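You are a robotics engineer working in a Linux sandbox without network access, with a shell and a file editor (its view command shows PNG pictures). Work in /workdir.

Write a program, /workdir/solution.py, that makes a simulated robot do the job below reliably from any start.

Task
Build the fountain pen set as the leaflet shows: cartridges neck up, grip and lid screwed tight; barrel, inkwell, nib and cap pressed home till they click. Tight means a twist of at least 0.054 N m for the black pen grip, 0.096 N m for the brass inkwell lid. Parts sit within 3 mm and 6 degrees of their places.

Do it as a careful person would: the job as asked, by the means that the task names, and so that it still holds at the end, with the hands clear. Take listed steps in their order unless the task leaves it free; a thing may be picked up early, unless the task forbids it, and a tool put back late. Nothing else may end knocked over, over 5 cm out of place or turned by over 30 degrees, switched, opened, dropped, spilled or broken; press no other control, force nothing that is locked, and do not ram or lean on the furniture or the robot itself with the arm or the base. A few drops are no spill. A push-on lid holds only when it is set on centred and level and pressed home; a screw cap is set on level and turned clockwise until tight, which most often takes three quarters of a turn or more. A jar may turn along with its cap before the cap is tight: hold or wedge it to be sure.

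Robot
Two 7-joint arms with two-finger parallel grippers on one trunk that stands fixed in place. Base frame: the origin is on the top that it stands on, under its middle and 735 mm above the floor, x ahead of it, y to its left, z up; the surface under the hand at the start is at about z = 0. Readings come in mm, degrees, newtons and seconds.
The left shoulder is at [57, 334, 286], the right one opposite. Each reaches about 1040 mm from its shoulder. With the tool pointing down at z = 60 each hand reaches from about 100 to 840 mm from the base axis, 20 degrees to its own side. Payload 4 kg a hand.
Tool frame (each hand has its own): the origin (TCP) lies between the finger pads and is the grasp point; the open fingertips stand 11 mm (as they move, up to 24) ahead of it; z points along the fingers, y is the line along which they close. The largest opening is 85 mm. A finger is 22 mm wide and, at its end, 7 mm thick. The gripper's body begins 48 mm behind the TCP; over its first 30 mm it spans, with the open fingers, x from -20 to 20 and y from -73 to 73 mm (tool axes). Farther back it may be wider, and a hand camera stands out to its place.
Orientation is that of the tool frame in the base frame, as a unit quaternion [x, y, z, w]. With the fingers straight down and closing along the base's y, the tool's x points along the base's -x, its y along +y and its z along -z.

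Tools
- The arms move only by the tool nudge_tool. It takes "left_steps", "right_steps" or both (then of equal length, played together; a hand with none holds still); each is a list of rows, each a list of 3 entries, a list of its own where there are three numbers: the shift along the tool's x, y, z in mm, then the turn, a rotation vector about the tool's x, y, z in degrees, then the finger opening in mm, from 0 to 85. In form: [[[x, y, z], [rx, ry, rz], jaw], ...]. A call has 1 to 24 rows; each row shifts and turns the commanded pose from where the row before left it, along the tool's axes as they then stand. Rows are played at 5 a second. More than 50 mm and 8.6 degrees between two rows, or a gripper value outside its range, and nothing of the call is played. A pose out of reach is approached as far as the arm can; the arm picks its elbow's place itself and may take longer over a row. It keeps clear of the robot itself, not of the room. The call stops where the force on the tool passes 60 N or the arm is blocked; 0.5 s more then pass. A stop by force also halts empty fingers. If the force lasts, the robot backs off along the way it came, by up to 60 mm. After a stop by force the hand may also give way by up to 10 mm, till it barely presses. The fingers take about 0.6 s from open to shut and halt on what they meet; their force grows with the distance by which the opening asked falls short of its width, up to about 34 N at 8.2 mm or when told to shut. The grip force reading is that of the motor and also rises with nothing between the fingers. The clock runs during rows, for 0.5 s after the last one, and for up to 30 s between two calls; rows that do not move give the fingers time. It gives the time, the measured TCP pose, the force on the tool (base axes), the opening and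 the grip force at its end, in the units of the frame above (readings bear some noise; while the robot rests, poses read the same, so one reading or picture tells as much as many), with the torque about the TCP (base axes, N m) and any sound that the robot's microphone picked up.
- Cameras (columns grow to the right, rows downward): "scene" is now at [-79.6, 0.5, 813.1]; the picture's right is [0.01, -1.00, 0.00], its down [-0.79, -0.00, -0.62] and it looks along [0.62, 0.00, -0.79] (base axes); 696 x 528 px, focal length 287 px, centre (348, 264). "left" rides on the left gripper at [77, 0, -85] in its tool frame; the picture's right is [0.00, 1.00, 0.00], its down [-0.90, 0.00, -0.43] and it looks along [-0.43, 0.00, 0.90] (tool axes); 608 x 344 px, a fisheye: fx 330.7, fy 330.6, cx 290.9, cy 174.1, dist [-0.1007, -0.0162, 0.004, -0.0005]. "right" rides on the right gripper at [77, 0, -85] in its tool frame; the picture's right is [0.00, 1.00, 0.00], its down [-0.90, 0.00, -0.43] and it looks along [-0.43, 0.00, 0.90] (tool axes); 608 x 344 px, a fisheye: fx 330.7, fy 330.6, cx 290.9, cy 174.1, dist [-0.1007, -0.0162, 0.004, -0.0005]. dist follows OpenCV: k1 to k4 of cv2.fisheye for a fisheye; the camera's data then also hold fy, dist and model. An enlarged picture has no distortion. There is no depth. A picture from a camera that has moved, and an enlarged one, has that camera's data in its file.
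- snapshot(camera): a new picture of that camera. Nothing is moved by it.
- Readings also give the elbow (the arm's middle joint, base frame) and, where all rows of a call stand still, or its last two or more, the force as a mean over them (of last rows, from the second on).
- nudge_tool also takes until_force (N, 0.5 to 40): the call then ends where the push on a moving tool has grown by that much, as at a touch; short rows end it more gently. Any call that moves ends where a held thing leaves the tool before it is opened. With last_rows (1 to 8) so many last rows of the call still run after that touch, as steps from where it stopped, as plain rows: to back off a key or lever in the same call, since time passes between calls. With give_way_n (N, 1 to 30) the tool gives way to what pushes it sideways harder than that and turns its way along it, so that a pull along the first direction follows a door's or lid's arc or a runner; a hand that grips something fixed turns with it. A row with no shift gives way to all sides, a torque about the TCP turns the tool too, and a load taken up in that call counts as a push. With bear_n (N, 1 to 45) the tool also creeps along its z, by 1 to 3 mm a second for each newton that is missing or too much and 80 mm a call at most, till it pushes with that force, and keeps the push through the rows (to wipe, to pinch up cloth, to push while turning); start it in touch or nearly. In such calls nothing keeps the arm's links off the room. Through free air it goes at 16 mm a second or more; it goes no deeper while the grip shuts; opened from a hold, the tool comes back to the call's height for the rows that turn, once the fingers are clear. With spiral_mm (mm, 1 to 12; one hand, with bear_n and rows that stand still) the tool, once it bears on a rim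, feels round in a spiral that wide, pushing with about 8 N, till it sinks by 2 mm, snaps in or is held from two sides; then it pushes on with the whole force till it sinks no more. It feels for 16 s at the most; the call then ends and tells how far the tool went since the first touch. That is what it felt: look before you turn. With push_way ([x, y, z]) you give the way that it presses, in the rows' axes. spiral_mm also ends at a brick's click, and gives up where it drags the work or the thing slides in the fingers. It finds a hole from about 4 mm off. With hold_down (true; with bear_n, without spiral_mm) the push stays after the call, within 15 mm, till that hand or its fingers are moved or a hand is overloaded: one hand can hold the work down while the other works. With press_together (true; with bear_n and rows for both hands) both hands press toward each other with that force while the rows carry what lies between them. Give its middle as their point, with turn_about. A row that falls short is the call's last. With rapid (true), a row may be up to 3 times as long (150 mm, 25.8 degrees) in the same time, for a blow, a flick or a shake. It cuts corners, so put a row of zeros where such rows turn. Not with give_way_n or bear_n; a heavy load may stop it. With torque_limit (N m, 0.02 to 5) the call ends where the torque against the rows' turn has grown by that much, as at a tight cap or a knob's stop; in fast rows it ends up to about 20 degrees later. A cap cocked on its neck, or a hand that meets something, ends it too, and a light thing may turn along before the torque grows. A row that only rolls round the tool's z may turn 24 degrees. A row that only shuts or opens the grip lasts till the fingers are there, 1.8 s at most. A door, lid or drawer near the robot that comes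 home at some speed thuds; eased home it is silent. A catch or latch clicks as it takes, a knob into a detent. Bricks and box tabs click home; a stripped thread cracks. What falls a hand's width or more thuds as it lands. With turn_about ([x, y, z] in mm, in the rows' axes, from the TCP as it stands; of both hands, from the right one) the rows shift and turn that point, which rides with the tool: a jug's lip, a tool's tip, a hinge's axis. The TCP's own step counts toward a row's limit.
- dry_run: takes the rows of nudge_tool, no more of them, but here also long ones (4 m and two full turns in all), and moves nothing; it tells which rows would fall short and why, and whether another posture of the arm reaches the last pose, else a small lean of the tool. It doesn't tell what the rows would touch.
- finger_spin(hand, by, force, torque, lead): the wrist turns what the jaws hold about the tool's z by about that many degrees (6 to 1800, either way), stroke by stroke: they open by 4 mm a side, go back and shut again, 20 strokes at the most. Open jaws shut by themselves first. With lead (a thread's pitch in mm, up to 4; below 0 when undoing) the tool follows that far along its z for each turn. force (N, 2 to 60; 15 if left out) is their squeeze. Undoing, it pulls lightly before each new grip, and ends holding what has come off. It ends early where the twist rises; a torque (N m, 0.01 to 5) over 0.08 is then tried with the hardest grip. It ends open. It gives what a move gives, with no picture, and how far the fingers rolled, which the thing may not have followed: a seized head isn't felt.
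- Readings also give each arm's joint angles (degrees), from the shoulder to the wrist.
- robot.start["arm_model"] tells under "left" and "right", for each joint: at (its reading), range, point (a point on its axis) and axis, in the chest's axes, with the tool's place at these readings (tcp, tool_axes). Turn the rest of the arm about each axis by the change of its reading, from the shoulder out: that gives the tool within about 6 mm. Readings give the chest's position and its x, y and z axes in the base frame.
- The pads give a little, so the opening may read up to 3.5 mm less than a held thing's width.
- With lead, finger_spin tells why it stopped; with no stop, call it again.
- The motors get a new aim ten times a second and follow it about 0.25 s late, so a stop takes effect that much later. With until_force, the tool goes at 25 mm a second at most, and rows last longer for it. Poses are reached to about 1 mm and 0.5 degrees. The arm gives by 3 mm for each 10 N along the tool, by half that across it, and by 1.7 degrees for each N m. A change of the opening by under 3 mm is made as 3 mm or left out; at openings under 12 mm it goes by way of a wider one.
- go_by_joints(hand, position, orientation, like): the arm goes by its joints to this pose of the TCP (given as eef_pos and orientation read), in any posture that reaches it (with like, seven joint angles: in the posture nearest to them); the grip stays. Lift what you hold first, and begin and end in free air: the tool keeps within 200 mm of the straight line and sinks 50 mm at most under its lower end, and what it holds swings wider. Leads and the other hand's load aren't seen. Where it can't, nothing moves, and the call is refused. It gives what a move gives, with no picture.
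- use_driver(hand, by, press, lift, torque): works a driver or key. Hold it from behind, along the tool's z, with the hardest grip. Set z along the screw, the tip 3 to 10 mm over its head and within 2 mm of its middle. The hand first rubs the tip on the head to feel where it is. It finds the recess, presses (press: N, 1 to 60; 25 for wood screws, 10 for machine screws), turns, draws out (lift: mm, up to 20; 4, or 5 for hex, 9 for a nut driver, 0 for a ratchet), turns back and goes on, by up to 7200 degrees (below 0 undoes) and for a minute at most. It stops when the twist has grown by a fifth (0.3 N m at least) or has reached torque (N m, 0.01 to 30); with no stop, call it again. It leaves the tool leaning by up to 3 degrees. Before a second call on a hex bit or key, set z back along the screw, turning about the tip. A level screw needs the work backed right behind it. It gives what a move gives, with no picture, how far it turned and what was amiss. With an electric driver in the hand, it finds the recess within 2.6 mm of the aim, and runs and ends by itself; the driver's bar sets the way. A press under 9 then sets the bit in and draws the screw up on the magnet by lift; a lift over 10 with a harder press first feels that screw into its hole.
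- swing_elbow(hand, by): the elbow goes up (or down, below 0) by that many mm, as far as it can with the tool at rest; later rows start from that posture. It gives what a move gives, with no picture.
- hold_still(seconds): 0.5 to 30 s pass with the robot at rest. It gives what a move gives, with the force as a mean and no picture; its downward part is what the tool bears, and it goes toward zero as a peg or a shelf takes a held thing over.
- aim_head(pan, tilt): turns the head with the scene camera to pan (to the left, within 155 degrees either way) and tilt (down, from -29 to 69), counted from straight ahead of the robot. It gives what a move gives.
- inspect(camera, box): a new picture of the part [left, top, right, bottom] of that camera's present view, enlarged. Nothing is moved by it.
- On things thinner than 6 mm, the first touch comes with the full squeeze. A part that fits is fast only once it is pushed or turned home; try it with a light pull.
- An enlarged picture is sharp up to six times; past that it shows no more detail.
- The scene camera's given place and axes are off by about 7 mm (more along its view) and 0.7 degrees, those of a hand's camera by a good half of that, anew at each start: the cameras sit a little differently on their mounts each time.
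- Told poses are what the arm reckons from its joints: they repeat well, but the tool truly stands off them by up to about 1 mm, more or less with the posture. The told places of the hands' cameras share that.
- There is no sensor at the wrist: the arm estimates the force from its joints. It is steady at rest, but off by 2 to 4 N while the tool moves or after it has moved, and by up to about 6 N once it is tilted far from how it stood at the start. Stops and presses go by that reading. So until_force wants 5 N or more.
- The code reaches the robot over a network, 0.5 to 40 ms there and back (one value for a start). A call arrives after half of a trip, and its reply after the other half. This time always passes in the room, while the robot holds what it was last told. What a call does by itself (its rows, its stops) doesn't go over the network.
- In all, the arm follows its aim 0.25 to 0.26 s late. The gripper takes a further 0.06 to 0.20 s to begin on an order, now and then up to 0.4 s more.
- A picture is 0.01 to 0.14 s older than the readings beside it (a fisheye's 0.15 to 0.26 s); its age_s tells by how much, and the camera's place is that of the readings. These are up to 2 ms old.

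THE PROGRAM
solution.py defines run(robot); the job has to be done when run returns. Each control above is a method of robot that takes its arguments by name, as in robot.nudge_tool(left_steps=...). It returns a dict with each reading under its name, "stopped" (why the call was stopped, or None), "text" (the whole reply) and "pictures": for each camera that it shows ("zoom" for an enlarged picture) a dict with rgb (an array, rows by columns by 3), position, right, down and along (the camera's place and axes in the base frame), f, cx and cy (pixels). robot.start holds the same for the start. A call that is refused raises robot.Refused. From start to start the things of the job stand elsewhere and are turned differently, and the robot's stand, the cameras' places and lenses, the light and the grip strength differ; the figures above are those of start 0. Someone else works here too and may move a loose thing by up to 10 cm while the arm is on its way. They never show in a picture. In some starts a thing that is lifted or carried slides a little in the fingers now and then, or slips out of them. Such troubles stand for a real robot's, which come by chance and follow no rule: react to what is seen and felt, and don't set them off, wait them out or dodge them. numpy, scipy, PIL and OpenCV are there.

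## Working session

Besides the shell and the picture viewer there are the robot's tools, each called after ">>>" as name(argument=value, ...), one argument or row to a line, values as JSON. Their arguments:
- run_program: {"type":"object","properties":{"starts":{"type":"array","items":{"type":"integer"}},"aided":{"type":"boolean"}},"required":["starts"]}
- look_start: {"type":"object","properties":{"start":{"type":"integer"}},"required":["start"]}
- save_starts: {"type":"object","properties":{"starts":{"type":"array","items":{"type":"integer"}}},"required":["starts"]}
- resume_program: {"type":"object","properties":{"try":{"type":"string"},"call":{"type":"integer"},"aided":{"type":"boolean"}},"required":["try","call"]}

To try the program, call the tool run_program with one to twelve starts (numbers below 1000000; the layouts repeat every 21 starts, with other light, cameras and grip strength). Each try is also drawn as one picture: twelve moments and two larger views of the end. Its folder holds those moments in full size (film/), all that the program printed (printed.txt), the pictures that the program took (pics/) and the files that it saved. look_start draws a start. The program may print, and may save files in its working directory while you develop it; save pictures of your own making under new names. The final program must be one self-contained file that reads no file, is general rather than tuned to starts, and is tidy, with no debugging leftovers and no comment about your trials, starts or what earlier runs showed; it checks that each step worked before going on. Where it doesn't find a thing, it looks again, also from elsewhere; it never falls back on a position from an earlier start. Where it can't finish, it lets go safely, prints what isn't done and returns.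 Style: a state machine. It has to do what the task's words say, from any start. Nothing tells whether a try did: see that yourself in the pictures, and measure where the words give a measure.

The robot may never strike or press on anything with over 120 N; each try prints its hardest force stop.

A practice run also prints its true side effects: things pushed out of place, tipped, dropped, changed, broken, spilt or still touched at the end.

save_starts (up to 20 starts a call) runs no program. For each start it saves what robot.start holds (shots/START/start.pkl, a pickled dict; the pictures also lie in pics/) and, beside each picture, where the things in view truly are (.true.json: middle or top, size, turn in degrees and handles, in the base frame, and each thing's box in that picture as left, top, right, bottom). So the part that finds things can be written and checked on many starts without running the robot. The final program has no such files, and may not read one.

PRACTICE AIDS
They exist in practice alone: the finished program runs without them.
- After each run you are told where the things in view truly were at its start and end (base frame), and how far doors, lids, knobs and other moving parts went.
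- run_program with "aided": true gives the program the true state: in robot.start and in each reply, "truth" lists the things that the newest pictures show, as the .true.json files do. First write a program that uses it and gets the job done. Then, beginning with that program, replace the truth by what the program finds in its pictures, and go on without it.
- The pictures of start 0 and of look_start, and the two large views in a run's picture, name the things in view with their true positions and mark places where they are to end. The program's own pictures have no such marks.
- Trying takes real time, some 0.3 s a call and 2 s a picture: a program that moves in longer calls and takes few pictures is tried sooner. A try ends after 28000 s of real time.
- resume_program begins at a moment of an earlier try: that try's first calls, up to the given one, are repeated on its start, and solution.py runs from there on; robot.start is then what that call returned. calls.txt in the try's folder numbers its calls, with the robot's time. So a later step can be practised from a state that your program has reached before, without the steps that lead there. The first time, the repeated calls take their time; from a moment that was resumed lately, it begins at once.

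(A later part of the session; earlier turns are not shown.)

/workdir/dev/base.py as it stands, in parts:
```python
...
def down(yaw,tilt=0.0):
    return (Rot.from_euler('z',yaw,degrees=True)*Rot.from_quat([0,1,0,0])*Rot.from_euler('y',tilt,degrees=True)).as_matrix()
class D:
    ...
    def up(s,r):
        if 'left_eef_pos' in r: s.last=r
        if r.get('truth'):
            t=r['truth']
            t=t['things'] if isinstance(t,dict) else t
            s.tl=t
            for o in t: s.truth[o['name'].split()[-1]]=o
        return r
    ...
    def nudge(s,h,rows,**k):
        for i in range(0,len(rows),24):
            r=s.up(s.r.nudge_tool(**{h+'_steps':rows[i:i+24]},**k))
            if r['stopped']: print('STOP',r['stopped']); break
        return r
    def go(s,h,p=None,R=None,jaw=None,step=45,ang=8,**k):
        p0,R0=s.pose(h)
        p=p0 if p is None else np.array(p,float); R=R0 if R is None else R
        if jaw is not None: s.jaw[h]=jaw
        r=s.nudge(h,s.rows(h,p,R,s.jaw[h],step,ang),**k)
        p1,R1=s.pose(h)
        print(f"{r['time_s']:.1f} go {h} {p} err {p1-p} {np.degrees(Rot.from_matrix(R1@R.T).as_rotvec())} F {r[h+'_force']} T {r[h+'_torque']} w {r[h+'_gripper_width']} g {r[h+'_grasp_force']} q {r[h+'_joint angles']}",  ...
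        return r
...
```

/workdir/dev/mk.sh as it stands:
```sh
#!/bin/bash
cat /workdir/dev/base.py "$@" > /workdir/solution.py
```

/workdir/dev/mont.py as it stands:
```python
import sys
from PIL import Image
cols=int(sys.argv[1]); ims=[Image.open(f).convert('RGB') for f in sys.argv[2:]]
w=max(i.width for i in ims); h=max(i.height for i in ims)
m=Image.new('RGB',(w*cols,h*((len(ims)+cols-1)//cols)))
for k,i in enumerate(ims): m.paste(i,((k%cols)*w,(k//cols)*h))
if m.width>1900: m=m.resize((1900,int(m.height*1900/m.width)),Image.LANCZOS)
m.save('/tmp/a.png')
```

>>> run_program(
  starts=[0],
  aided=true,
)

```text
start 0: the program ran to its end; ended at 40 s after 54 calls; force stops 0; side effects: none; picture: runs/003_start0/film.png
truly, at the start (base frame, mm): green marble stand middle [243.0, 188.0, 33.0], turned -93.0 degrees; ink cartridge middle [223.0, -162.0, 46.0], turned -91.0 degrees; ink cartridge middle [222.0, -207.0, 46.0], turned -91.0 degrees; ink cartridge middle [221.0, -252.0, 46.0], turned -91.0 degrees; six-sided pen barrel middle [368.0, 62.0, 44.0], turned -91.0 degrees; black pen grip middle [407.0, -123.0, 16.0], turned -137.0 degrees; gold pen nib middle [371.0, 172.0, 30.0], turned -91.0 degrees; peach pen cap middle [280.0, 328.0, 17.0], turned -146.0 degrees; blue inkwell middle [275.0, -131.0, 29.0], turned 139.0 degrees; brass inkwell lid middle [368.0, -333.0, 16.0], turned -166.0 degrees; pen set leaflet middle [578.0, -19.0, 133.0], turned -90.0 degrees; cream craft board middle [297.0, -6.0, 12.0], turned -91.0 degrees
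truly, at the end (base frame, mm): green marble stand middle [243.0, 188.0, 33.0], turned -93.0 degrees; ink cartridge middle [223.0, -162.0, 46.0], turned -91.0 degrees; ink cartridge middle [222.0, -207.0, 46.0], turned -91.0 degrees; ink cartridge middle [221.0, -252.0, 46.0], turned -91.0 degrees; six-sided pen barrel middle [368.0, 62.0, 44.0], turned -91.0 degrees; black pen grip middle [407.0, -123.0, 16.0], turned -137.0 degrees; gold pen nib middle [371.0, 172.0, 30.0], turned -91.0 degrees; peach pen cap middle [280.0, 328.0, 17.0], turned -146.0 degrees; blue inkwell middle [275.0, -131.0, 29.0], turned 139.0 degrees; brass inkwell lid middle [368.0, -333.0, 16.0], turned -166.0 degrees; orange t-shirt middle [211.0, 587.0, 38.0], its own corners (two of the hem, then the upper outer ends) [[138.0, 587.0, 1.0], [210.0, 601.0, 1.0], [264.0, 494.0, 1.0], [162.0, 672.0, 1.0]], the middle of its top edge [290.0, 578.0, 7.0], 19% lying open; cream craft board middle [297.0, -6.0, 12.0], turned -91.0 degrees; pen set leaflet middle [578.0, -19.0, 133.0], turned -90.0 degrees
108.0, 39.5, 54.0, 101.5] 
22.0 go left [371. 172. 125.] err [-0.6  1.2  0.2] [-0.23 -0.23  0.  ] F [0.0, 0.8, 0.4] T [-0.25, -0.05, -0.1] w 50.4 g 0.0 q [-14.8, 33.9, -58.7, 119.0, 39.4, 48.7, 112.8] 
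22.9 go left [371. 172.  80.] err [-0.2  0.1 -0.1] [ 0.23 -0.11 -0.11] F [-0.1, -0.6, 1.4] T [-0.06, -0.02, 0.09] w 50.4 g 0.0 q [-9.1, 38.4, -51.7, 121.6, 46.6, 42.6, 106.6] 
24.0 go left [371. 172. 125.] err [ 0.2 -0.7 -0.3] [ 0.23 -0.11  0.  ] F [0.0, -0.6, 1.8] T [0.07, 0.09, -0.25] w 50.4 g 0.0 q [-14.0, 34.1, -58.3, 118.5, 39.4, 49.3, 112.6] 
25.4 go left [290. 310. 125.] err [0.2 0.5 0.8] [-0.34  0.23 -0.11] F [0.9, -0.2, 1.3] T [-0.06, 0.16, -0.2] w 50.4 g 0.0 q [-52.2, 24.3, -71.5, 137.6, 36.4, 40.4, 133.1] 
26.4 go left [290. 310.  80.] err [-0.2  0.  -0.8] [0.23 0.34 0.  ] F [0.3, 1.0, 1.5] T [-0.17, 0.14, 0.05] w 50.4 g 0.0 q [-36.7, 29.1, -55.0, 141.7, 50.7, 31.3, 119.0] 
28.4 go left [290. 310. 250.] err [-0.5 -0.4  0.2] [-0.11 -0.69 -0.11] F [1.1, 0.2, -1.6] T [-0.02, 0.19, -0.13] w 50.4 g 0.2 q [-88.5, 21.7, -112.6, 123.0, 22.0, 66.6, 145.6] 
30.2 go right [ 407. -123.  200.] err [ 0.1 -0.2 -1.2] [-0.23 -0.11 -0.11] F [0.0, -1.0, 0.3] T [0.09, -0.03, -0.14] w 50.4 g 0.1 q [-4.3, 28.3, -50.5, 102.5, 24.9, 61.1, 124.6] 
31.4 go right [ 420. -123.   70.] err [-0.1  0.1  0.3] [0.11 0.34 0.34] F [-0.8, -1.0, -0.6] T [0.08, -0.1, -0.1] w 49.9 g 0.1 q [2.7, 41.1, -40.2, 109.7, 37.8, 43.4, 115.7] 
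32.5 go right [ 420. -123.  140.] err [-0.5 -0.8 -0.4] [-0.11 -0.34 -0.11] F [-0.5, 0.2, 1.0] T [-0.03, -0.03, 0.02] w 49.9 g 0.2 q [-1.5, 34.3, -46.4, 106.1, 31.2, 52.8, 120.5] 
33.8 go right [ 275. -131.  120.] err [-0.2  0.1  0.7] [-0.23 -0.11 -0.23] F [1.0, 0.6, -0.4] T [-0.21, 0.19, -0.08] w 49.9 g 0.2 q [4.6, 23.9, -49.1, 128.5, 29.4, 39.2, 105.1] 
35.2 go right [ 222. -207.  130.] err [ 0.7  0.7 -0.8] [ 0.34  0.   -0.23] F [-0.2, 0.3, 1.2] T [-0.09, 0.02, -0.13] w 49.9 g 0.1 q [-17.2, 12.1, -60.6, 141.6, 18.8, 33.7, 121.2] 
37.2 go right [ 368. -333.  130.] err [0.5 0.7 0. ] [0.23 0.46 0.23] F [-1.0, 1.5, 0.4] T [-0.26, -0.09, -0.04] w 49.9 g 0.1 q [-40.1, 25.3, -51.2, 124.7, 28.9, 43.0, 149.8] 
38.2 go right [ 368. -333.   70.] err [-0.2  0.2  0. ] [-0.34 -0.23  0.23] F [-1.0, -0.3, -0.7] T [-0.06, -0.12, -0.17] w 50.4 g 0.1 q [-30.2, 31.8, -40.0, 129.8, 41.3, 31.4, 138.0] 
40.2 go right [ 368. -333.  250.] err [0.3 0.1 0.6] [-0.11 -0.11 -0.11] F [-0.4, -0.3, 0.8] T [-0.02, 0.01, -0.07] w 49.9 g 0.0 q [-57.5, 11.5, -65.3, 112.2, 11.7, 63.4, 167.2]
```

```bash
cd /workdir/runs/003_start0; head -32 printed.txt | cut -c1-260; python3 ../../dev/mont.py 3 s0.png s1.png s2.png s3.png s4.png s5.png s6.png s7.png r0.png
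```

```text
[{'name': 'green marble stand', 'centre': [243.0, 188.0, 33.0], 'size': [184.0, 84.0, 48.0], 'yaw': -93.0, 'tilt': 0, 'foot_top_z': [9.0, 57.0]}, {'name': 'ink cartridge', 'centre': [223.0, -162.0, 46.0], 'size': [7.0, 7.0, 73.0], 'yaw': -91.0, 'tilt': 0, 'foo
2.0 go right [ 400. -380.  280.] err [-0.2  0.   0.4] [ 0.23 -0.11  0.  ] F [0.4, -1.1, -0.4] T [0.16, 0.14, -0.02] w 85.1 g 0.0 q [-55.5, 13.2, -56.5, 103.1, 11.5, 69.8, 175.8] 
3.8 go left [270. 188. 150.] err [-0.6  0.2  0.4] [ 0.   -0.23  0.11] F [0.2, 0.5, 0.7] T [-0.18, 0.29, -0.11] w 85.1 g 0.1 q [-24.0, 21.4, -71.9, 132.0, 29.6, 45.0, 111.4] 
4.5 go left [270. 188. 150.] err [0.6 0.1 0.4] [0.   0.34 0.11] F [0.7, 0.8, 0.2] T [-0.22, 0.32, -0.03] w 85.1 g 0.1 q [-24.2, 22.1, -71.8, 131.4, 29.5, 45.6, 111.9] 
5.2 go left [270. 188. 150.] err [-0.4 -0.1 -0.3] [ 0.   -0.11  0.11] F [0.4, 0.8, 0.9] T [-0.21, 0.2, -0.02] w 85.1 g 0.0 q [-23.8, 21.6, -71.7, 131.9, 29.8, 44.9, 111.3] 
6.0 go left [270. 188. 150.] err [-0.1 -0.1 -0.2] [ 0.   -0.11 -0.34] F [0.3, 0.4, 0.6] T [-0.14, 0.14, -0.07] w 85.1 g 0.0 q [-23.9, 21.7, -71.9, 131.9, 29.9, 45.0, 111.7] 
7.8 go left [270. 188. 110.] err [0.5 0.3 0.4] [0.11 0.34 0.  ] F [0.8, -1.8, -0.4] T [0.13, 0.19, -0.03] w 20.0 g 0.0 q [-13.5, 26.3, -61.0, 135.4, 38.6, 38.0, 102.9] 
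8.5 go left [270. 188. 110.] err [-0.3  0.3 -0.5] [ 0.11 -0.23  0.  ] F [0.8, -1.8, 0.7] T [0.14, 0.15, 0.01] w 20.0 g 0.1 q [-12.9, 25.9, -60.5, 135.9, 39.2, 37.3, 102.0] 
9.2 go left [270. 188. 110.] err [-0.2  0.3 -0.4] [ 0.   -0.23  0.  ] F [0.5, -1.6, 0.6] T [0.14, 0.11, 0.01] w 20.0 g 0.0 q [-12.9, 25.9, -60.5, 135.9, 39.2, 37.3, 102.1] 
9.9 go left [270. 188. 110.] err [ 0.1 -0.8  0.6] [0.   0.34 0.  ] F [0.2, -1.8, 0.0] T [0.22, 0.09, 0.04] w 20.0 g 0.0 q [-13.3, 26.3, -61.0, 135.3, 38.6, 38.1, 102.7] 
0.2 [270.0, 187.2, 110.5] [0.0, 1.0, 0.0, -0.003]
0.2 [270.0, 187.2, 110.5] [0.0, 1.0, 0.0, -0.003]
0.5 [268.7, 187.2, 110.6] [-0.001, 1.0, 0.0, -0.003]
-0.2 [268.8, 187.3, 110.6] [0.0, 1.0, 0.0, -0.003]
-0.2 [270.2, 187.2, 110.7] [0.0, 1.0, 0.001, -0.003]
-0.5 [270.1, 187.2, 110.7] [0.0, 1.0, 0.0, -0.003]
1 [269.0, 187.1, 110.6] [-0.001, 1.0, 0.0, -0.003]
-1 [270.2, 187.1, 110.6] [0.0, 1.0, 0.001, -0.003]
grip left 0 0.0 26.5 [0.8, -2.3, -0.1] [270.2, 187.1, 110.5] 
19.5 go left [390. 117. 140.] err [ 0.5 -0.2  0.2] [-0.23  0.23  0.11] F [0.7, -0.1, 1.6] T [-0.15, 0.1, -0.31] w 50.4 g 0.0 q [-6.1, 37.0, -57.8, 109.5, 38.0, 55.2, 110.3] 
20.6 go left [368.  62. 125.] err [-0.2  0.2  0.3] [-0.11 -0.11  0.11] F [-0.7, 0.0, 1.7] T [0.03, 0.08, -0.05] w 50.4 g 0.0 q [5.0, 39.1, -54.7, 108.0, 39.5, 54.0, 101.5] 
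22.0 go left [371. 172. 125.] err [-0.6  1.2  0.2] [-0.23 -0.23  0.  ] F [0.0, 0.8, 0.4] T [-0.25, -0.05, -0.1] w 50.4 g 0.0 q [-14.8, 33.9, -58.7, 119.0, 39.4, 48.7, 112.8] 
22.9 go left [371. 172.  80.] err [-0.2  0.1 -0.1] [ 0.23 -0.11 -0.11] F [-0.1, -0.6, 1.4] T [-0.06, -0.02, 0.09] w 50.4 g 0.0 q [-9.1, 38.4, -51.7, 121.6, 46.6, 42.6, 106.6] 
24.0 go left [371. 172. 125.] err [ 0.2 -0.7 -0.3] [ 0.23 -0.11  0.  ] F [0.0, -0.6, 1.8] T [0.07, 0.09, -0.25] w 50.4 g 0.0 q [-14.0, 34.1, -58.3, 118.5, 39.4, 49.3, 112.6] 
25.4 go left [290. 310. 125.] err [0.2 0.5 0.8] [-0.34  0.23 -0.11] F [0.9, -0.2, 1.3] T [-0.06, 0.16, -0.2] w 50.4 g 0.0 q [-52.2, 24.3, -71.5, 137.6, 36.4, 40.4, 133.1] 
26.4 go left [290. 310.  80.] err [-0.2  0.  -0.8] [0.23 0.34 0.  ] F [0.3, 1.0, 1.5] T [-0.17, 0.14, 0.05] w 50.4 g 0.0 q [-36.7, 29.1, -55.0, 141.7, 50.7, 31.3, 119.0] 
28.4 go left [290. 310. 250.] err [-0.5 -0.4  0.2] [-0.11 -0.69 -0.11] F [1.1, 0.2, -1.6] T [-0.02, 0.19, -0.13] w 50.4 g 0.2 q [-88.5, 21.7, -112.6, 123.0, 22.0, 66.6, 145.6] 
30.2 go right [ 407. -123.  200.] err [ 0.1 -0.2 -1.2] [-0.23 -0.11 -0.11] F [0.0, -1.0, 0.3] T [0.09, -0.03, -0.14] w 50.4 g 0.1 q [-4.3, 28.3, -50.5, 102.5, 24.9, 61.1, 124.6] 
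31.4 go right [ 420. -123.   70.] err [-0.1  0.1  0.3] [0.11 0.34 0.34] F [-0.8, -1.0, -0.6] T [0.08, -0.1, -0.1] w 49.9 g 0.1 q [2.7, 41.1, -40.2, 109.7, 37.8, 43.4, 115.7] 
32.5 go right [ 420. -123.  140.] err [-0.5 -0.8 -0.4] [-0.11 -0.34 -0.11] F [-0.5, 0.2, 1.0] T [-0.03, -0.03, 0.02] w 49.9 g 0.2 q [-1.5, 34.3, -46.4, 106.1, 31.2, 52.8, 120.5] 
33.8 go right [ 275. -131.  120.] err [-0.2  0.1  0.7] [-0.23 -0.11 -0.23] F [1.0, 0.6, -0.4] T [-0.21, 0.19, -0.08] w 49.9 g 0.2 q [4.6, 23.9, -49.1, 128.5, 29.4, 39.2, 105.1] 
35.2 go right [ 222. -207.  130.] err [ 0.7  0.7 -0.8] [ 0.34  0.   -0.23] F [-0.2, 0.3, 1.2] T [-0.09, 0.02, -0.13] w 49.9 g 0.1 q [-17.2, 12.1, -60.6, 141.6, 18.8, 33.7, 121.2] 
```

View /tmp/a.png

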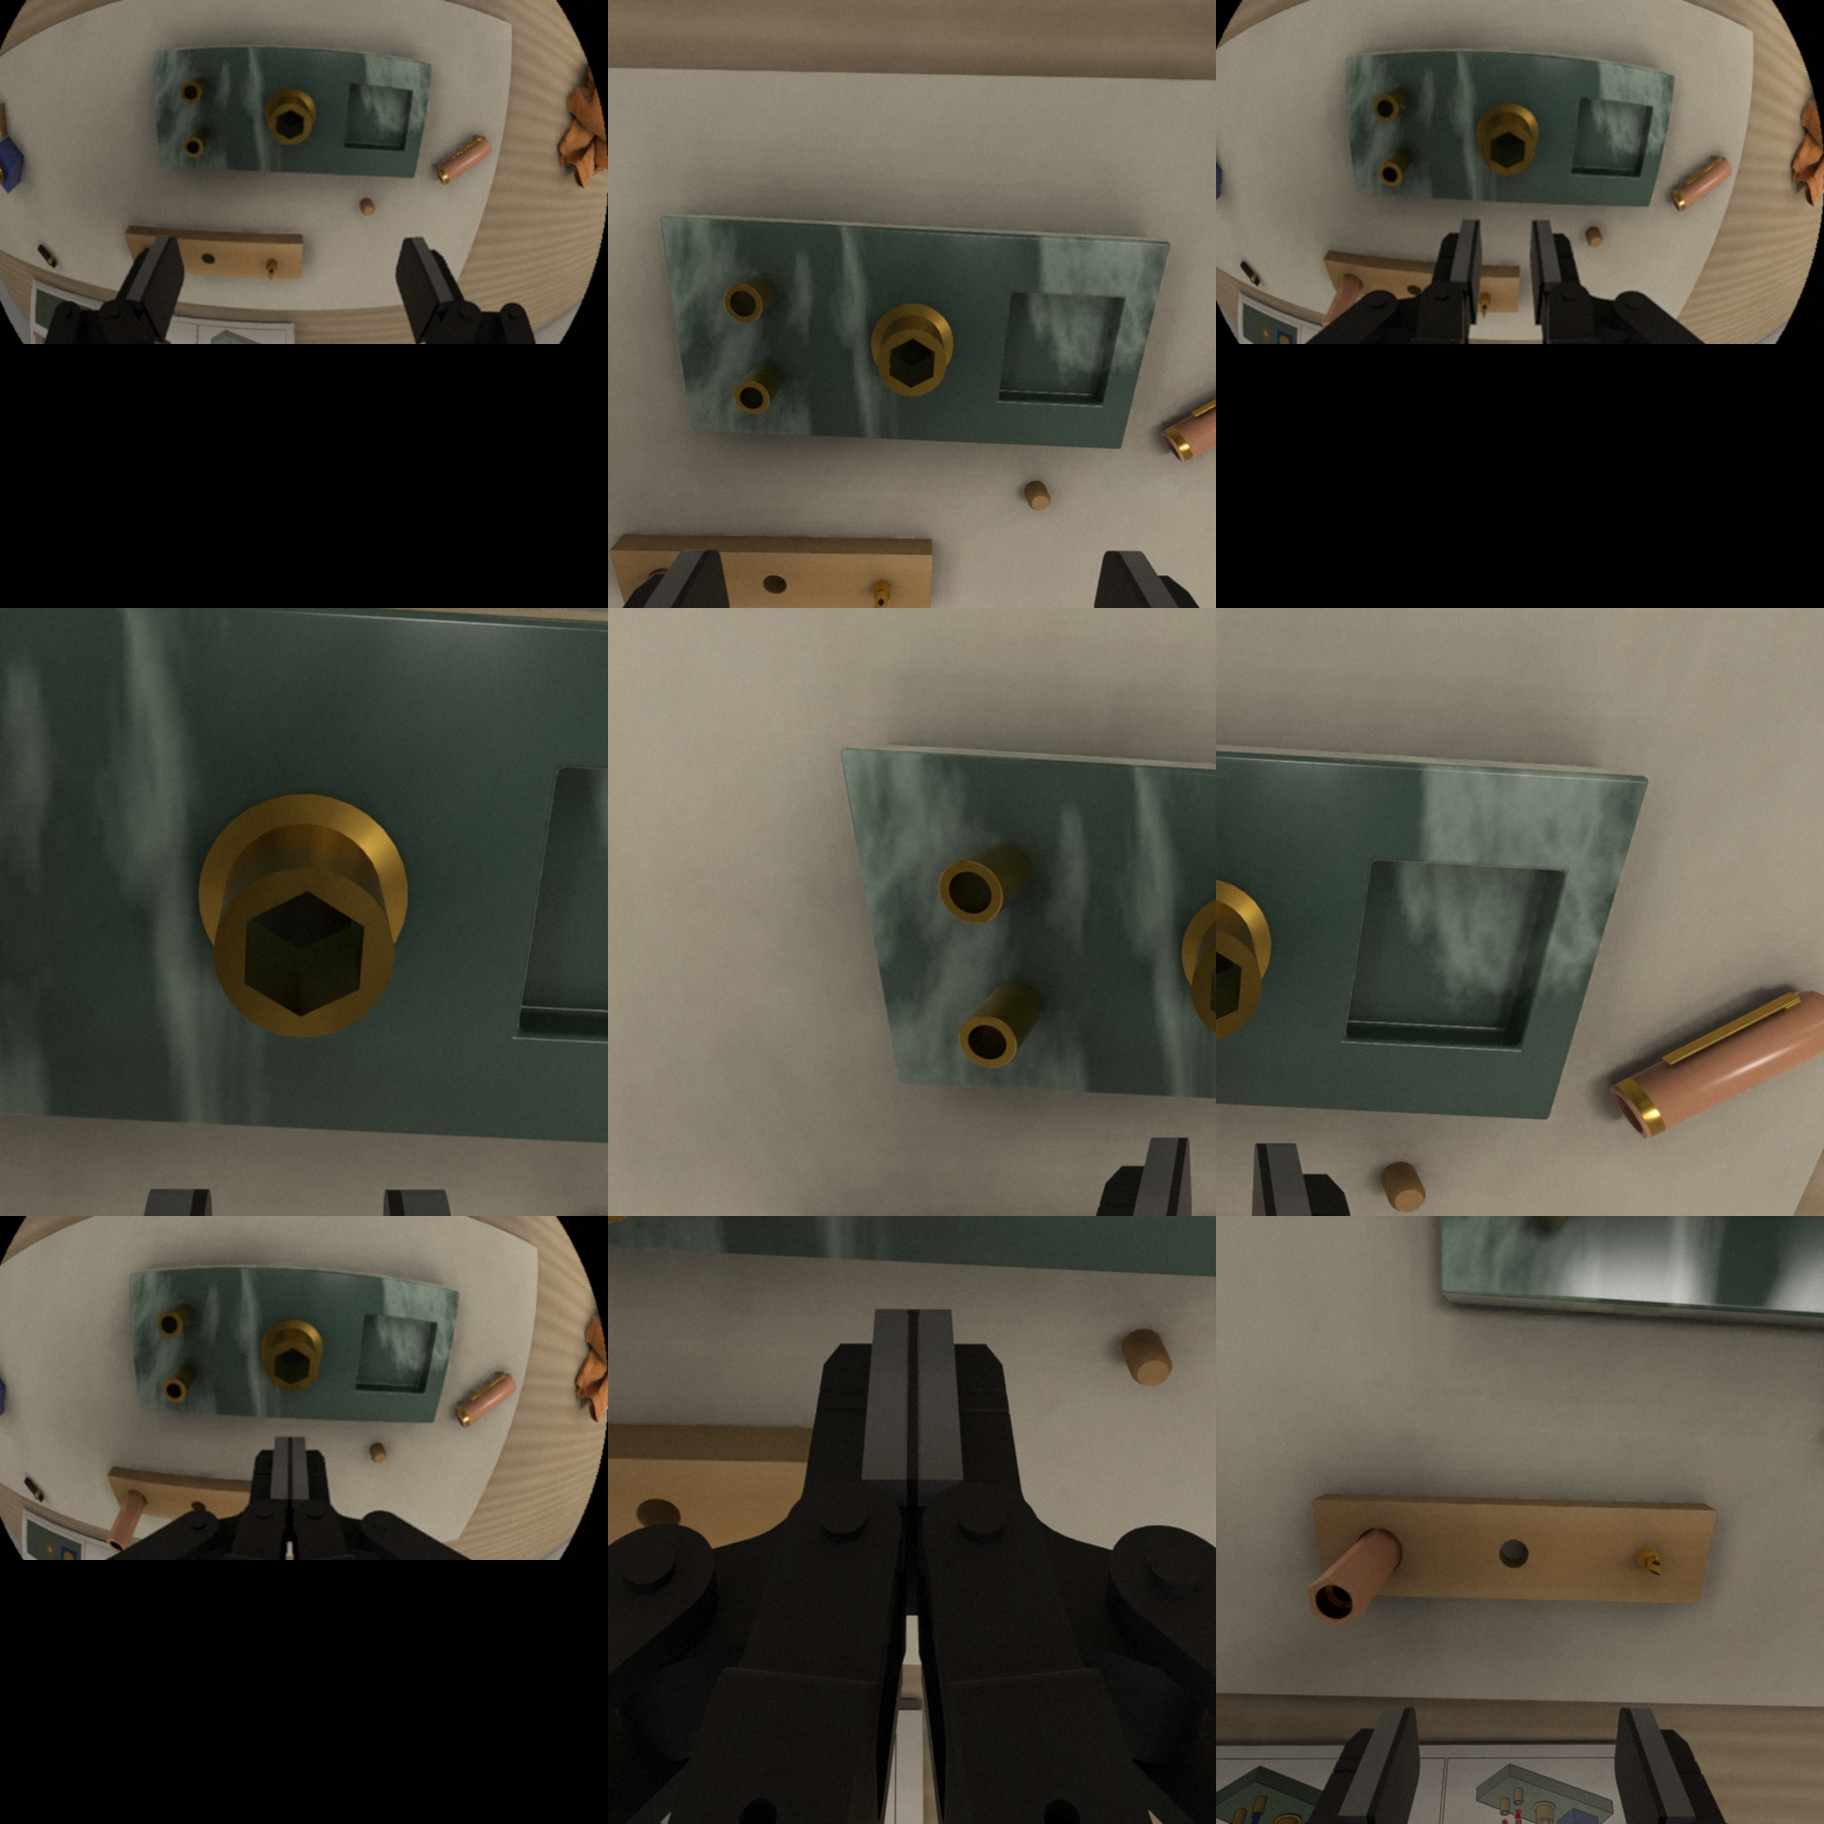

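```bash
cd /workdir/runs/003_start0; python3 ../../dev/mont.py 3 r1.png r2.png c0.png g0.png i0.png k0.png k1.png l0.png hand1.png; python3 -c "
import pickle
for n in ['s0','s1','s3','s4','s7']:
    d=pickle.load(open(n+'.pkl','rb')); print(n,{k:v for k,v in d.items() if k not in('rgb','reading','truth')})
"; cat pics/0*zoom.json | head -c 600
```

```text
s0 {'position': array([193.3, 188.9, 233.8]), 'right': array([ 0.0084,  1.    , -0.    ]), 'down': array([ 0.9022, -0.0076,  0.4313]), 'along': array([ 0.4312, -0.0036, -0.9022]), 'f': 330.7, 'cx': 290.9, 'cy': 174.1, 'fy': 330.6, 'dist': array([-0.1007, -0.0162,  0.004 , -0.0005]), 'model': 'fisheye', 'age_s': 0.214, 'cam': 'left'}
s1 {'position': array([193.2, 188.9, 233.8]), 'right': array([ 0.0083,  1.    , -0.    ]), 'down': array([ 0.9022, -0.0074,  0.4311]), 'along': array([ 0.4311, -0.0036, -0.9023]), 'f': 522.5, 'cx': 304.9, 'cy': 442.0, 'age_s': 0.211, 'cam': 'left'}
s3 {'position': array([194. , 187.1, 195.2]), 'right': array([-1.0e-04,  1.0e+00,  1.2e-03]), 'down': array([ 9.052e-01, -5.000e-04,  4.250e-01]), 'along': array([ 0.4251,  0.0012, -0.9052]), 'f': 1099.9, 'cx': 299.6, 'cy': 425.2, 'age_s': 0.188, 'cam': 'left'}
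s4 {'position': array([194. , 187.1, 195.2]), 'right': array([0.    , 1.    , 0.0012]), 'down': array([ 9.053e-01, -5.000e-04,  4.248e-01]), 'along': array([ 0.4249,  0.0011, -0.9053]), 'f': 688.9, 'cx': 636.7, 'cy': 432.0, 'age_s': 0.208, 'cam': 'left'}
s7 {'position': array([194.1, 187.1, 195.1]), 'right': array([-1.0e-04,  1.0e+00,  1.3e-03]), 'down': array([ 9.052e-01, -5.000e-04,  4.250e-01]), 'along': array([ 0.4251,  0.0013, -0.9052]), 'f': 836.1, 'cx': 306.8, 'cy': -26.4, 'age_s': 0.188, 'cam': 'left'}
{"position": [193.2, 188.9, 233.8], "right": [0.0083, 1.0, -0.0], "down": [0.9022, -0.0074, 0.4311], "along": [0.4311, -0.0036, -0.9023], "f": 522.5, "cx": 304.9, "cy": 442.0, "age_s": 0.211}{"position": [-79.6, 0.5, 813.1], "right": [0.0063, -1.0, 0.0], "down": [-0.7855, -0.0049, -0.6188], "along": [0.6188, 0.0039, -0.7855], "f": 1201.3, "cx": 674.9, "cy": 104.8, "age_s": 0.041}{"position": [194.0, 187.1, 195.2], "right": [-0.0001, 1.0, 0.0012], "down": [0.9052, -0.0005, 0.425], "along": [0.4251, 0.0012, -0.9052], "f": 1099.9, "cx": 299.6, "cy": 425.2, "age_s": 0.188}{"position": [194.0, 187.
```

View /tmp/a.png

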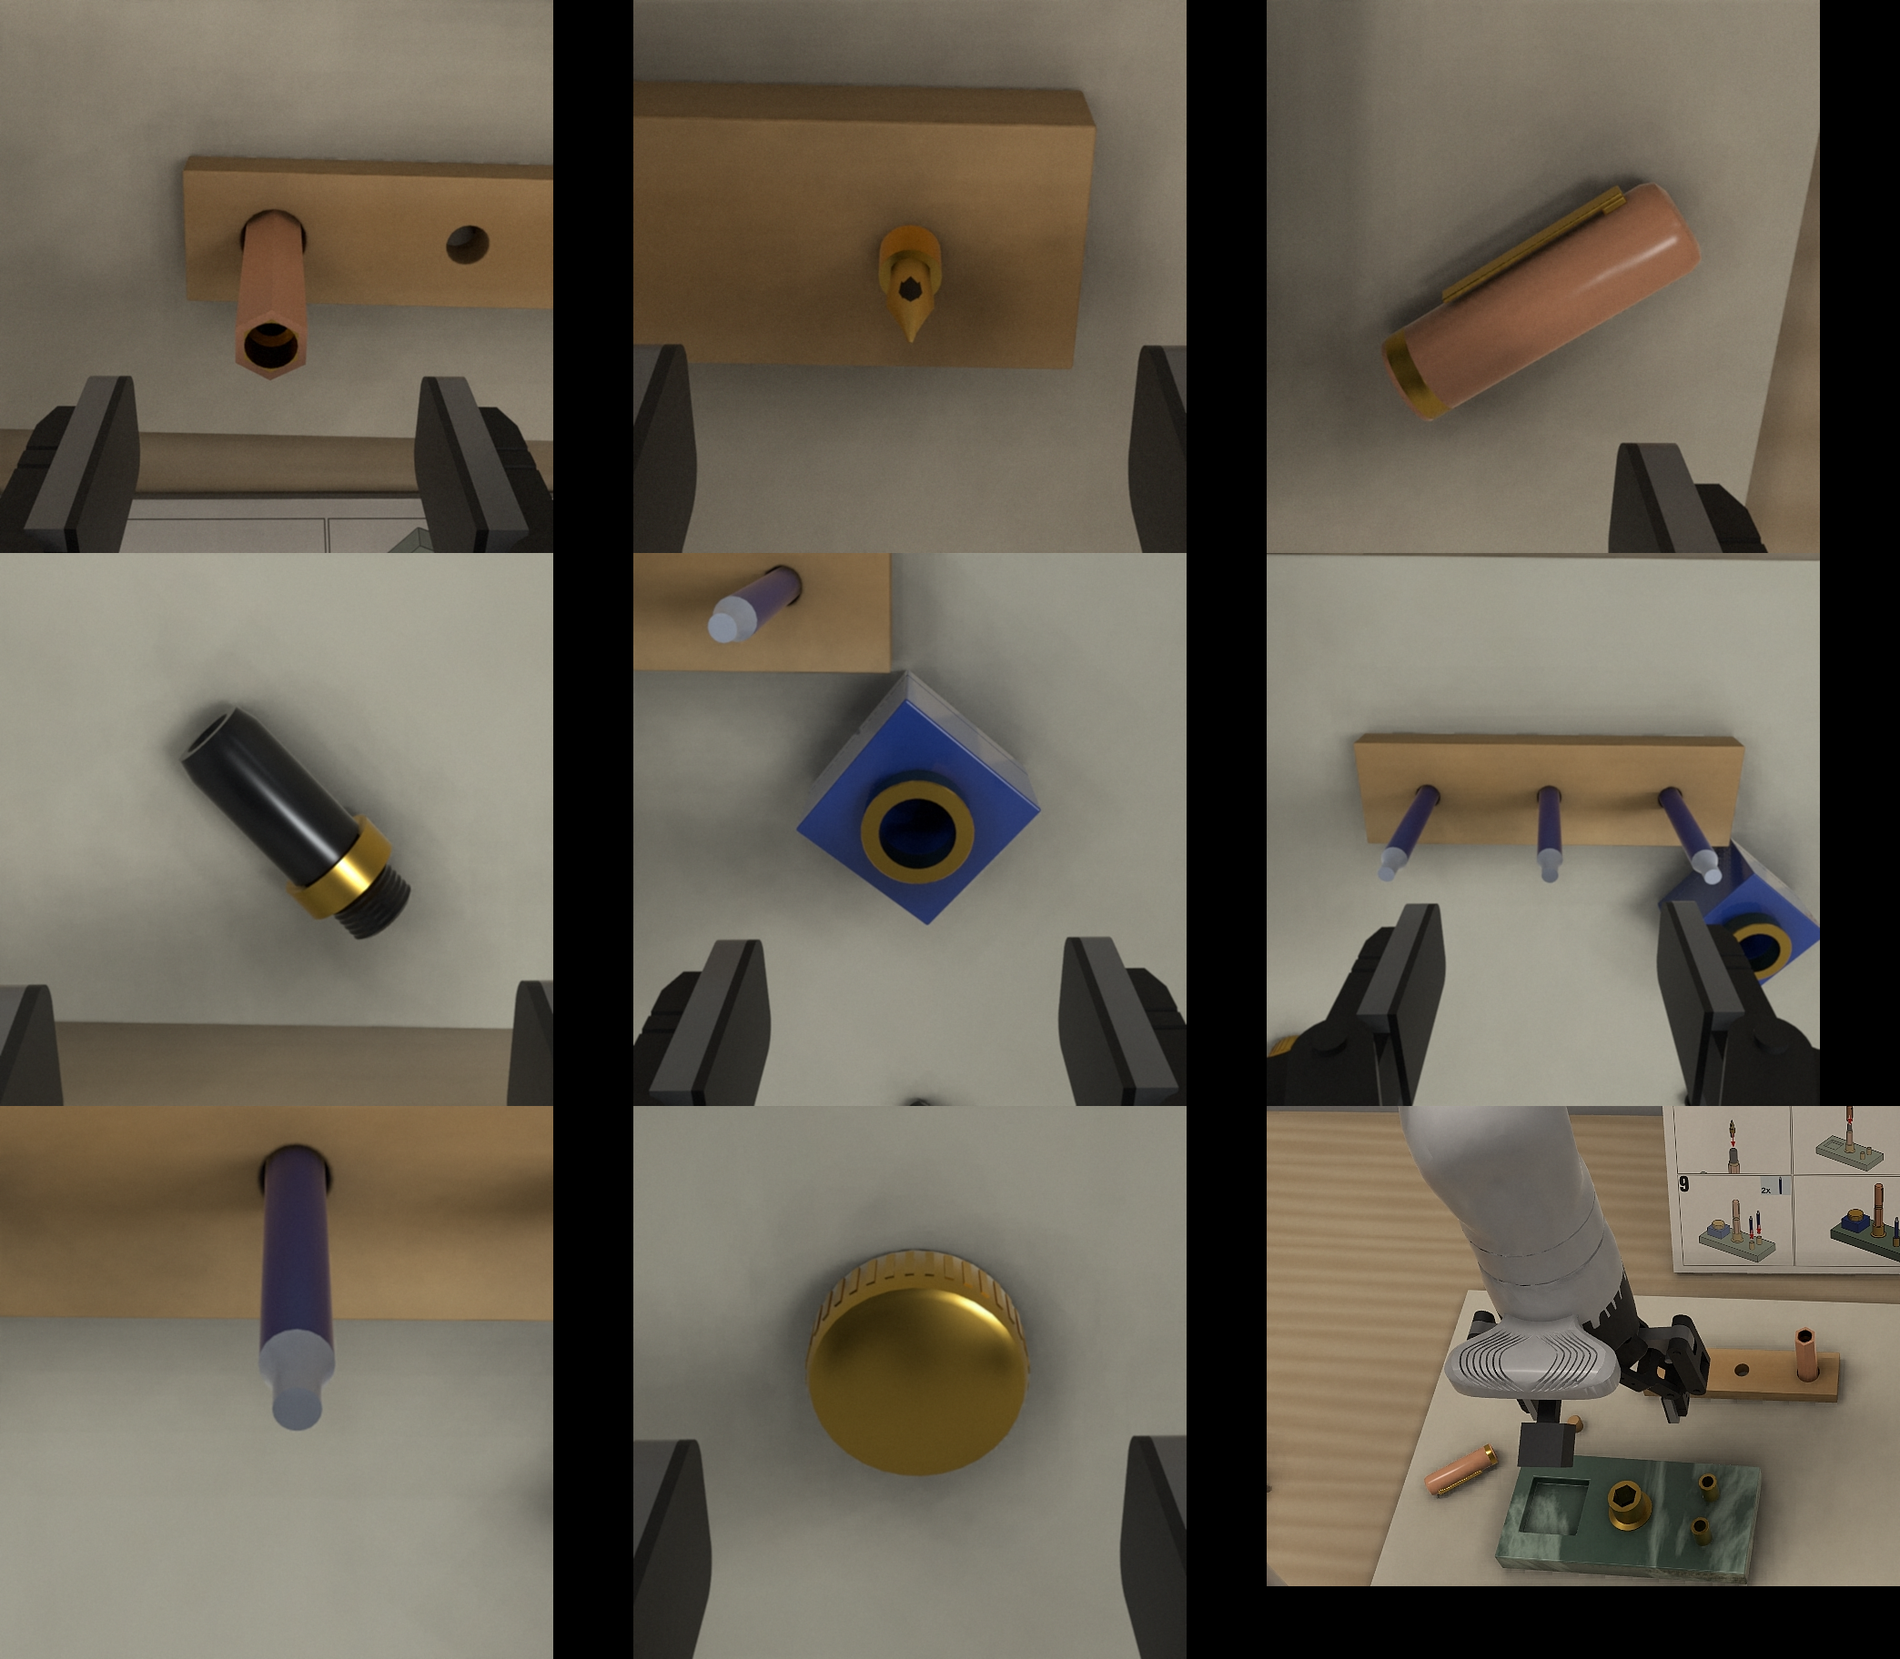

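```bash
cd /workdir; cat > dev/e2.py <<'EOF'
def run(robot):
    d=D(robot); d.sc=robot.start['pictures']['scene']
    h='left'
    d.go(h,[270,188,200],down(0),jaw=20)
    for ax in range(3):
        out=[]
        for dx in [0.2]*12+[-0.2]*12:
            v=[0,0,0]; v[ax]=dx
            r=d.nudge(h,[[v,[0,0,0],20]]); out.append(r['left_eef_pos'])
        print(ax); print((np.array(out)-[270,188,200]).T)
    out=[]
    for i in range(12):
        r=d.nudge(h,[[[0,0,3],[0,0,0],20]]); out.append(r['left_eef_pos'])
    print((np.array(out)-[270,188,200]).T)
    for i in range(3):
        r=d.up(robot.hold_still(seconds=2)); print(r['left_eef_pos'])
    out=[]
    for i in range(12):
        r=d.nudge(h,[[[0,0,1],[0,0,0],20]]); out.append(r['left_eef_pos'])
    print((np.array(out)-[270,188,164]).T)
    out=[]
    for i in range(12):
        r=d.nudge(h,[[[0,0,2 if i%2 else -2],[0,0,0],20]]); out.append(r['left_eef_pos'])
    print((np.array(out)-[270,188,152]).T)
    out=[]
    for i in range(12):
        r=d.nudge(h,[[[0,0,-5],[0,0,0],20],[[0,0,0],[0,0,0],20],[[0,0,5],[0,0,0],20]]); out.append(r['left_eef_pos'])
    print((np.array(out)-[270,188,152]).T)
    out=[]
    for i in range(12):
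        r=d.nudge(h,[[[0,0,1],[0,0,0],20]],until_force=10); out.append(r['left_eef_pos'])
    print((np.array(out)-[270,188,152]).T)
    print(r['text'])
EOF
dev/mk.sh dev/e2.py
```

```text
(no output)
```

>>> run_program(
  starts=[0],
)

```text
start 0: the program ran to its end; ended at 107 s after 136 calls; force stops 0; side effects: none; picture: runs/004_start0/film.png
truly, at the start (base frame, mm): green marble stand middle [243.0, 188.0, 33.0], turned -93.0 degrees; ink cartridge middle [223.0, -162.0, 46.0], turned -91.0 degrees; ink cartridge middle [222.0, -207.0, 46.0], turned -91.0 degrees; ink cartridge middle [221.0, -252.0, 46.0], turned -91.0 degrees; six-sided pen barrel middle [368.0, 62.0, 44.0], turned -91.0 degrees; black pen grip middle [407.0, -123.0, 16.0], turned -137.0 degrees; gold pen nib middle [371.0, 172.0, 30.0], turned -91.0 degrees; peach pen cap middle [280.0, 328.0, 17.0], turned -146.0 degrees; blue inkwell middle [275.0, -131.0, 29.0], turned 139.0 degrees; brass inkwell lid middle [368.0, -333.0, 16.0], turned -166.0 degrees; pen set leaflet middle [578.0, -19.0, 133.0], turned -90.0 degrees; cream craft board middle [297.0, -6.0, 12.0], turned -91.0 degrees
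truly, at the end (base frame, mm): green marble stand middle [243.0, 188.0, 33.0], turned -93.0 degrees; ink cartridge middle [223.0, -162.0, 46.0], turned -91.0 degrees; ink cartridge middle [222.0, -207.0, 46.0], turned -91.0 degrees; ink cartridge middle [221.0, -252.0, 46.0], turned -91.0 degrees; six-sided pen barrel middle [368.0, 62.0, 44.0], turned -91.0 degrees; black pen grip middle [407.0, -123.0, 16.0], turned -137.0 degrees; gold pen nib middle [371.0, 172.0, 30.0], turned -91.0 degrees; peach pen cap middle [280.0, 328.0, 17.0], turned -146.0 degrees; blue inkwell middle [275.0, -131.0, 29.0], turned 139.0 degrees; brass inkwell lid middle [368.0, -333.0, 16.0], turned -166.0 degrees; cream craft board middle [297.0, -6.0, 12.0], turned -91.0 degrees; pen set leaflet middle [578.0, -19.0, 133.0], turned -90.0 degrees; orange t-shirt middle [211.0, 587.0, 38.0], its own corners (two of the hem, then the upper outer ends) [[138.0, 587.0, 1.0], [210.0, 601.0, 1.0], [264.0, 494.0, 1.0], [162.0, 672.0, 1.0]], the middle of its top edge [290.0, 578.0, 7.0], 19% lying open
 1.   1.   2.1  2.1  2.1  2.1  2.1  2.1  2.1  2.1  2.1  2.1  1.2  1.2  1.2  1.2  1.2  0.1  0.1]
 [ 0.2  0.2  0.1  0.1  0.1  0.1  0.1  0.2  0.2  0.2  0.2  0.2  0.2  0.2  0.2  0.2  0.2  0.3  0.3  0.3  0.3  0.3  0.1  0. ]]
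2
[[-0.1 -0.1 -0.1 -0.1 -0.1  0.   0.   0.   0.  -0.1  0.   0.   0.   0.   0.  -0.1 -0.1 -0.1 -0.1 -0.1  0.2  0.2  0.2  0.2]
 [ 0.1  0.1  0.1  0.1  0.1  0.1  0.1  0.1  0.1  0.1  0.2  0.2  0.2  0.2  0.2  0.1  0.1  0.1  0.1  0.1  0.3  0.3  0.3  0.3]
 [ 0.   0.   0.   0.  -0.9 -0.9 -0.9 -0.9 -0.9 -1.9 -1.9 -1.9 -1.9 -1.9 -1.9 -0.8 -0.8 -0.8 -0.8 -0.8  0.  -0.1 -0.1 -0.1]]
[[  0.1   0.   -0.2   0.1  -0.1   0.   -0.1  -0.2  -0.3  -0.2   0.   -0.2]
 [  0.    0.    0.1   0.3   0.1   0.1  -0.2   0.3   0.4   0.2   0.2   0.3]
 [ -2.7  -5.9  -8.8 -11.8 -14.7 -17.7 -20.4 -23.8 -26.1 -29.3 -33.  -35.2]]
[269.8, 188.3, 164.7]
[269.8, 188.3, 164.7]
[269.8, 188.3, 164.7]
[[ -0.1  -0.2  -0.3  -0.4  -0.4  -0.7  -0.8  -0.7  -0.5   0.4  -0.2  -0.4]
 [  0.3   0.4   0.4   0.2   0.4   0.4   0.5   0.7   0.2   0.4   0.2   0.2]
 [ -0.2  -1.4  -2.6  -3.7  -4.7  -5.8  -6.7  -7.7  -9.  -10.  -10.4 -11.6]]
[[-0.5 -0.4 -0.5 -0.3 -0.5 -0.3 -0.6  0.  -0.4 -0.2 -0.3 -0.2]
 [ 0.4  0.2  0.4  0.3  0.3  0.2  0.4  0.2  0.4  0.   0.2  0.1]
 [ 2.8  0.5  2.6  0.5  2.3  0.3  2.3  0.5  2.2  0.1  2.  -0.1]]
[[ 0.1  0.  -0.1 -0.1 -0.2 -0.2  0.1 -0.5 -0.1  0.1 -0.1  0.1]
 [ 0.1  0.2  0.3  0.3  0.4  0.4  0.5  0.4  0.1  0.5 -0.4 -0.2]
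 [ 0.5  0.5  0.5  0.3  0.4  0.3  0.4  0.6  0.2 -0.1  0.7  0.5]]
[[  0.2  -0.3  -0.1  -0.1  -0.1  -0.4  -0.1  -0.5  -0.2  -0.2  -0.4  -0.3]
 [  0.1   0.2   0.2   0.1   0.1   0.    0.   -0.1   0.1  -0.1   0.1   0.3]
 [ -0.6  -1.7  -2.9  -3.6  -4.9  -5.8  -7.1  -8.3  -8.8  -9.8 -10.9 -11.8]]
time_s: 107.5
left_eef_pos: [269.7, 188.3, 140.2]
left_orientation: [-0.002, 1.0, 0.0, 0.0]
left_force: [1.7, 0.3, 0.8]
left_torque: [0.0, 0.22, 0.04]
left_gripper_width: 20.0
left_grasp_force: 0.1
left_joint angles: [-20.6, 22.2, -68.1, 132.8, 30.9, 42.9, 110.2]
left_elbow: [200.1, 392.8, 678.0]
right_eef_pos: [433.7, -151.7, 274.2]
right_orientation: [0.0, 1.0, 0.001, 0.0]
right_force: [-0.2, -0.6, -0.3]
right_torque: [0.1, 0.02, -0.03]
right_gripper_width: 85.1
right_grasp_force: 0.1
right_joint angles: [-2.9, 20.7, -39.1, 92.4, 13.5, 71.7, 141.3]
right_elbow: [203.9, -343.9, 680.9]
left joints allow a turn about the tool's z of: [130.0, -320.0]
chest position: [-0.0, 0.0, 285.8]
chest axes: [[1.0, 0.0, 0.0], [0.0, 1.0, 0.0], [0.0, 0.0, 1.0]]
head pan, tilt: [0.4, 51.8]
```

```bash
cd /workdir; cat runs/004*/printed.txt
```

```text
1.8 go left [270. 188. 200.] err [-0.9 -0.2 -0.3] [ 0.11 -0.11  0.23] F [0.9, -0.6, 0.0] T [0.12, 0.36, -0.16] w 20.0 g 0.0 q [-38.8, 15.6, -84.7, 126.2, 19.5, 53.9, 122.4] 
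0
[[-0.5 -0.5 -0.5 -0.5 -1.4 -1.4 -1.6 -1.5 -1.6 -1.6 -2.1 -2.1 -2.1 -2.1 -2.1 -2.1 -1.8 -1.8 -1.8 -1.  -1.  -1.   0.   0. ]
 [-0.2 -0.2 -0.2 -0.2 -0.2 -0.2 -0.1 -0.1 -0.1 -0.1  0.  -0.1 -0.1 -0.1 -0.1 -0.1 -0.2  0.   0.   0.1  0.3  0.3  0.4  0.4]
 [-0.2 -0.2 -0.2 -0.2 -0.2 -0.2  0.1  0.1  0.1  0.1  0.4  0.4  0.4  0.4  0.4  0.4  0.4  0.4  0.4  0.4  0.4  0.4  0.2  0.2]]
1
[[ 0.   0.  -0.1 -0.1 -0.1 -0.1 -0.1  0.   0.   0.   0.   0.   0.   0.   0.   0.   0.   0.3  0.3  0.3  0.3  0.3 -0.1 -0.1]
 [ 0.4  0.4  1.   1.   1.   1.   1.   2.1  2.1  2.1  2.1  2.1  2.1  2.1  2.1  2.1  2.1  1.2  1.2  1.2  1.2  1.2  0.1  0.1]
 [ 0.2  0.2  0.1  0.1  0.1  0.1  0.1  0.2  0.2  0.2  0.2  0.2  0.2  0.2  0.2  0.2  0.2  0.3  0.3  0.3  0.3  0.3  0.1  0. ]]
2
[[-0.1 -0.1 -0.1 -0.1 -0.1  0.   0.   0.   0.  -0.1  0.   0.   0.   0.   0.  -0.1 -0.1 -0.1 -0.1 -0.1  0.2  0.2  0.2  0.2]
 [ 0.1  0.1  0.1  0.1  0.1  0.1  0.1  0.1  0.1  0.1  0.2  0.2  0.2  0.2  0.2  0.1  0.1  0.1  0.1  0.1  0.3  0.3  0.3  0.3]
 [ 0.   0.   0.   0.  -0.9 -0.9 -0.9 -0.9 -0.9 -1.9 -1.9 -1.9 -1.9 -1.9 -1.9 -0.8 -0.8 -0.8 -0.8 -0.8  0.  -0.1 -0.1 -0.1]]
[[  0.1   0.   -0.2   0.1  -0.1   0.   -0.1  -0.2  -0.3  -0.2   0.   -0.2]
 [  0.    0.    0.1   0.3   0.1   0.1  -0.2   0.3   0.4   0.2   0.2   0.3]
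 [ -2.7  -5.9  -8.8 -11.8 -14.7 -17.7 -20.4 -23.8 -26.1 -29.3 -33.  -35.2]]
[269.8, 188.3, 164.7]
[269.8, 188.3, 164.7]
[269.8, 188.3, 164.7]
[[ -0.1  -0.2  -0.3  -0.4  -0.4  -0.7  -0.8  -0.7  -0.5   0.4  -0.2  -0.4]
 [  0.3   0.4   0.4   0.2   0.4   0.4   0.5   0.7   0.2   0.4   0.2   0.2]
 [ -0.2  -1.4  -2.6  -3.7  -4.7  -5.8  -6.7  -7.7  -9.  -10.  -10.4 -11.6]]
[[-0.5 -0.4 -0.5 -0.3 -0.5 -0.3 -0.6  0.  -0.4 -0.2 -0.3 -0.2]
 [ 0.4  0.2  0.4  0.3  0.3  0.2  0.4  0.2  0.4  0.   0.2  0.1]
 [ 2.8  0.5  2.6  0.5  2.3  0.3  2.3  0.5  2.2  0.1  2.  -0.1]]
[[ 0.1  0.  -0.1 -0.1 -0.2 -0.2  0.1 -0.5 -0.1  0.1 -0.1  0.1]
 [ 0.1  0.2  0.3  0.3  0.4  0.4  0.5  0.4  0.1  0.5 -0.4 -0.2]
 [ 0.5  0.5  0.5  0.3  0.4  0.3  0.4  0.6  0.2 -0.1  0.7  0.5]]
[[  0.2  -0.3  -0.1  -0.1  -0.1  -0.4  -0.1  -0.5  -0.2  -0.2  -0.4  -0.3]
 [  0.1   0.2   0.2   0.1   0.1   0.    0.   -0.1   0.1  -0.1   0.1   0.3]
 [ -0.6  -1.7  -2.9  -3.6  -4.9  -5.8  -7.1  -8.3  -8.8  -9.8 -10.9 -11.8]]
time_s: 107.5
left_eef_pos: [269.7, 188.3, 140.2]
left_orientation: [-0.002, 1.0, 0.0, 0.0]
left_force: [1.7, 0.3, 0.8]
left_torque: [0.0, 0.22, 0.04]
left_gripper_width: 20.0
left_grasp_force: 0.1
left_joint angles: [-20.6, 22.2, -68.1, 132.8, 30.9, 42.9, 110.2]
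left_elbow: [200.1, 392.8, 678.0]
right_eef_pos: [433.7, -151.7, 274.2]
right_orientation: [0.0, 1.0, 0.001, 0.0]
right_force: [-0.2, -0.6, -0.3]
right_torque: [0.1, 0.02, -0.03]
right_gripper_width: 85.1
right_grasp_force: 0.1
right_joint angles: [-2.9, 20.7, -39.1, 92.4, 13.5, 71.7, 141.3]
right_elbow: [203.9, -343.9, 680.9]
left joints allow a turn about the tool's z of: [130.0, -320.0]
chest position: [-0.0, 0.0, 285.8]
chest axes: [[1.0, 0.0, 0.0], [0.0, 1.0, 0.0], [0.0, 0.0, 1.0]]
head pan, tilt: [0.4, 51.8]
```

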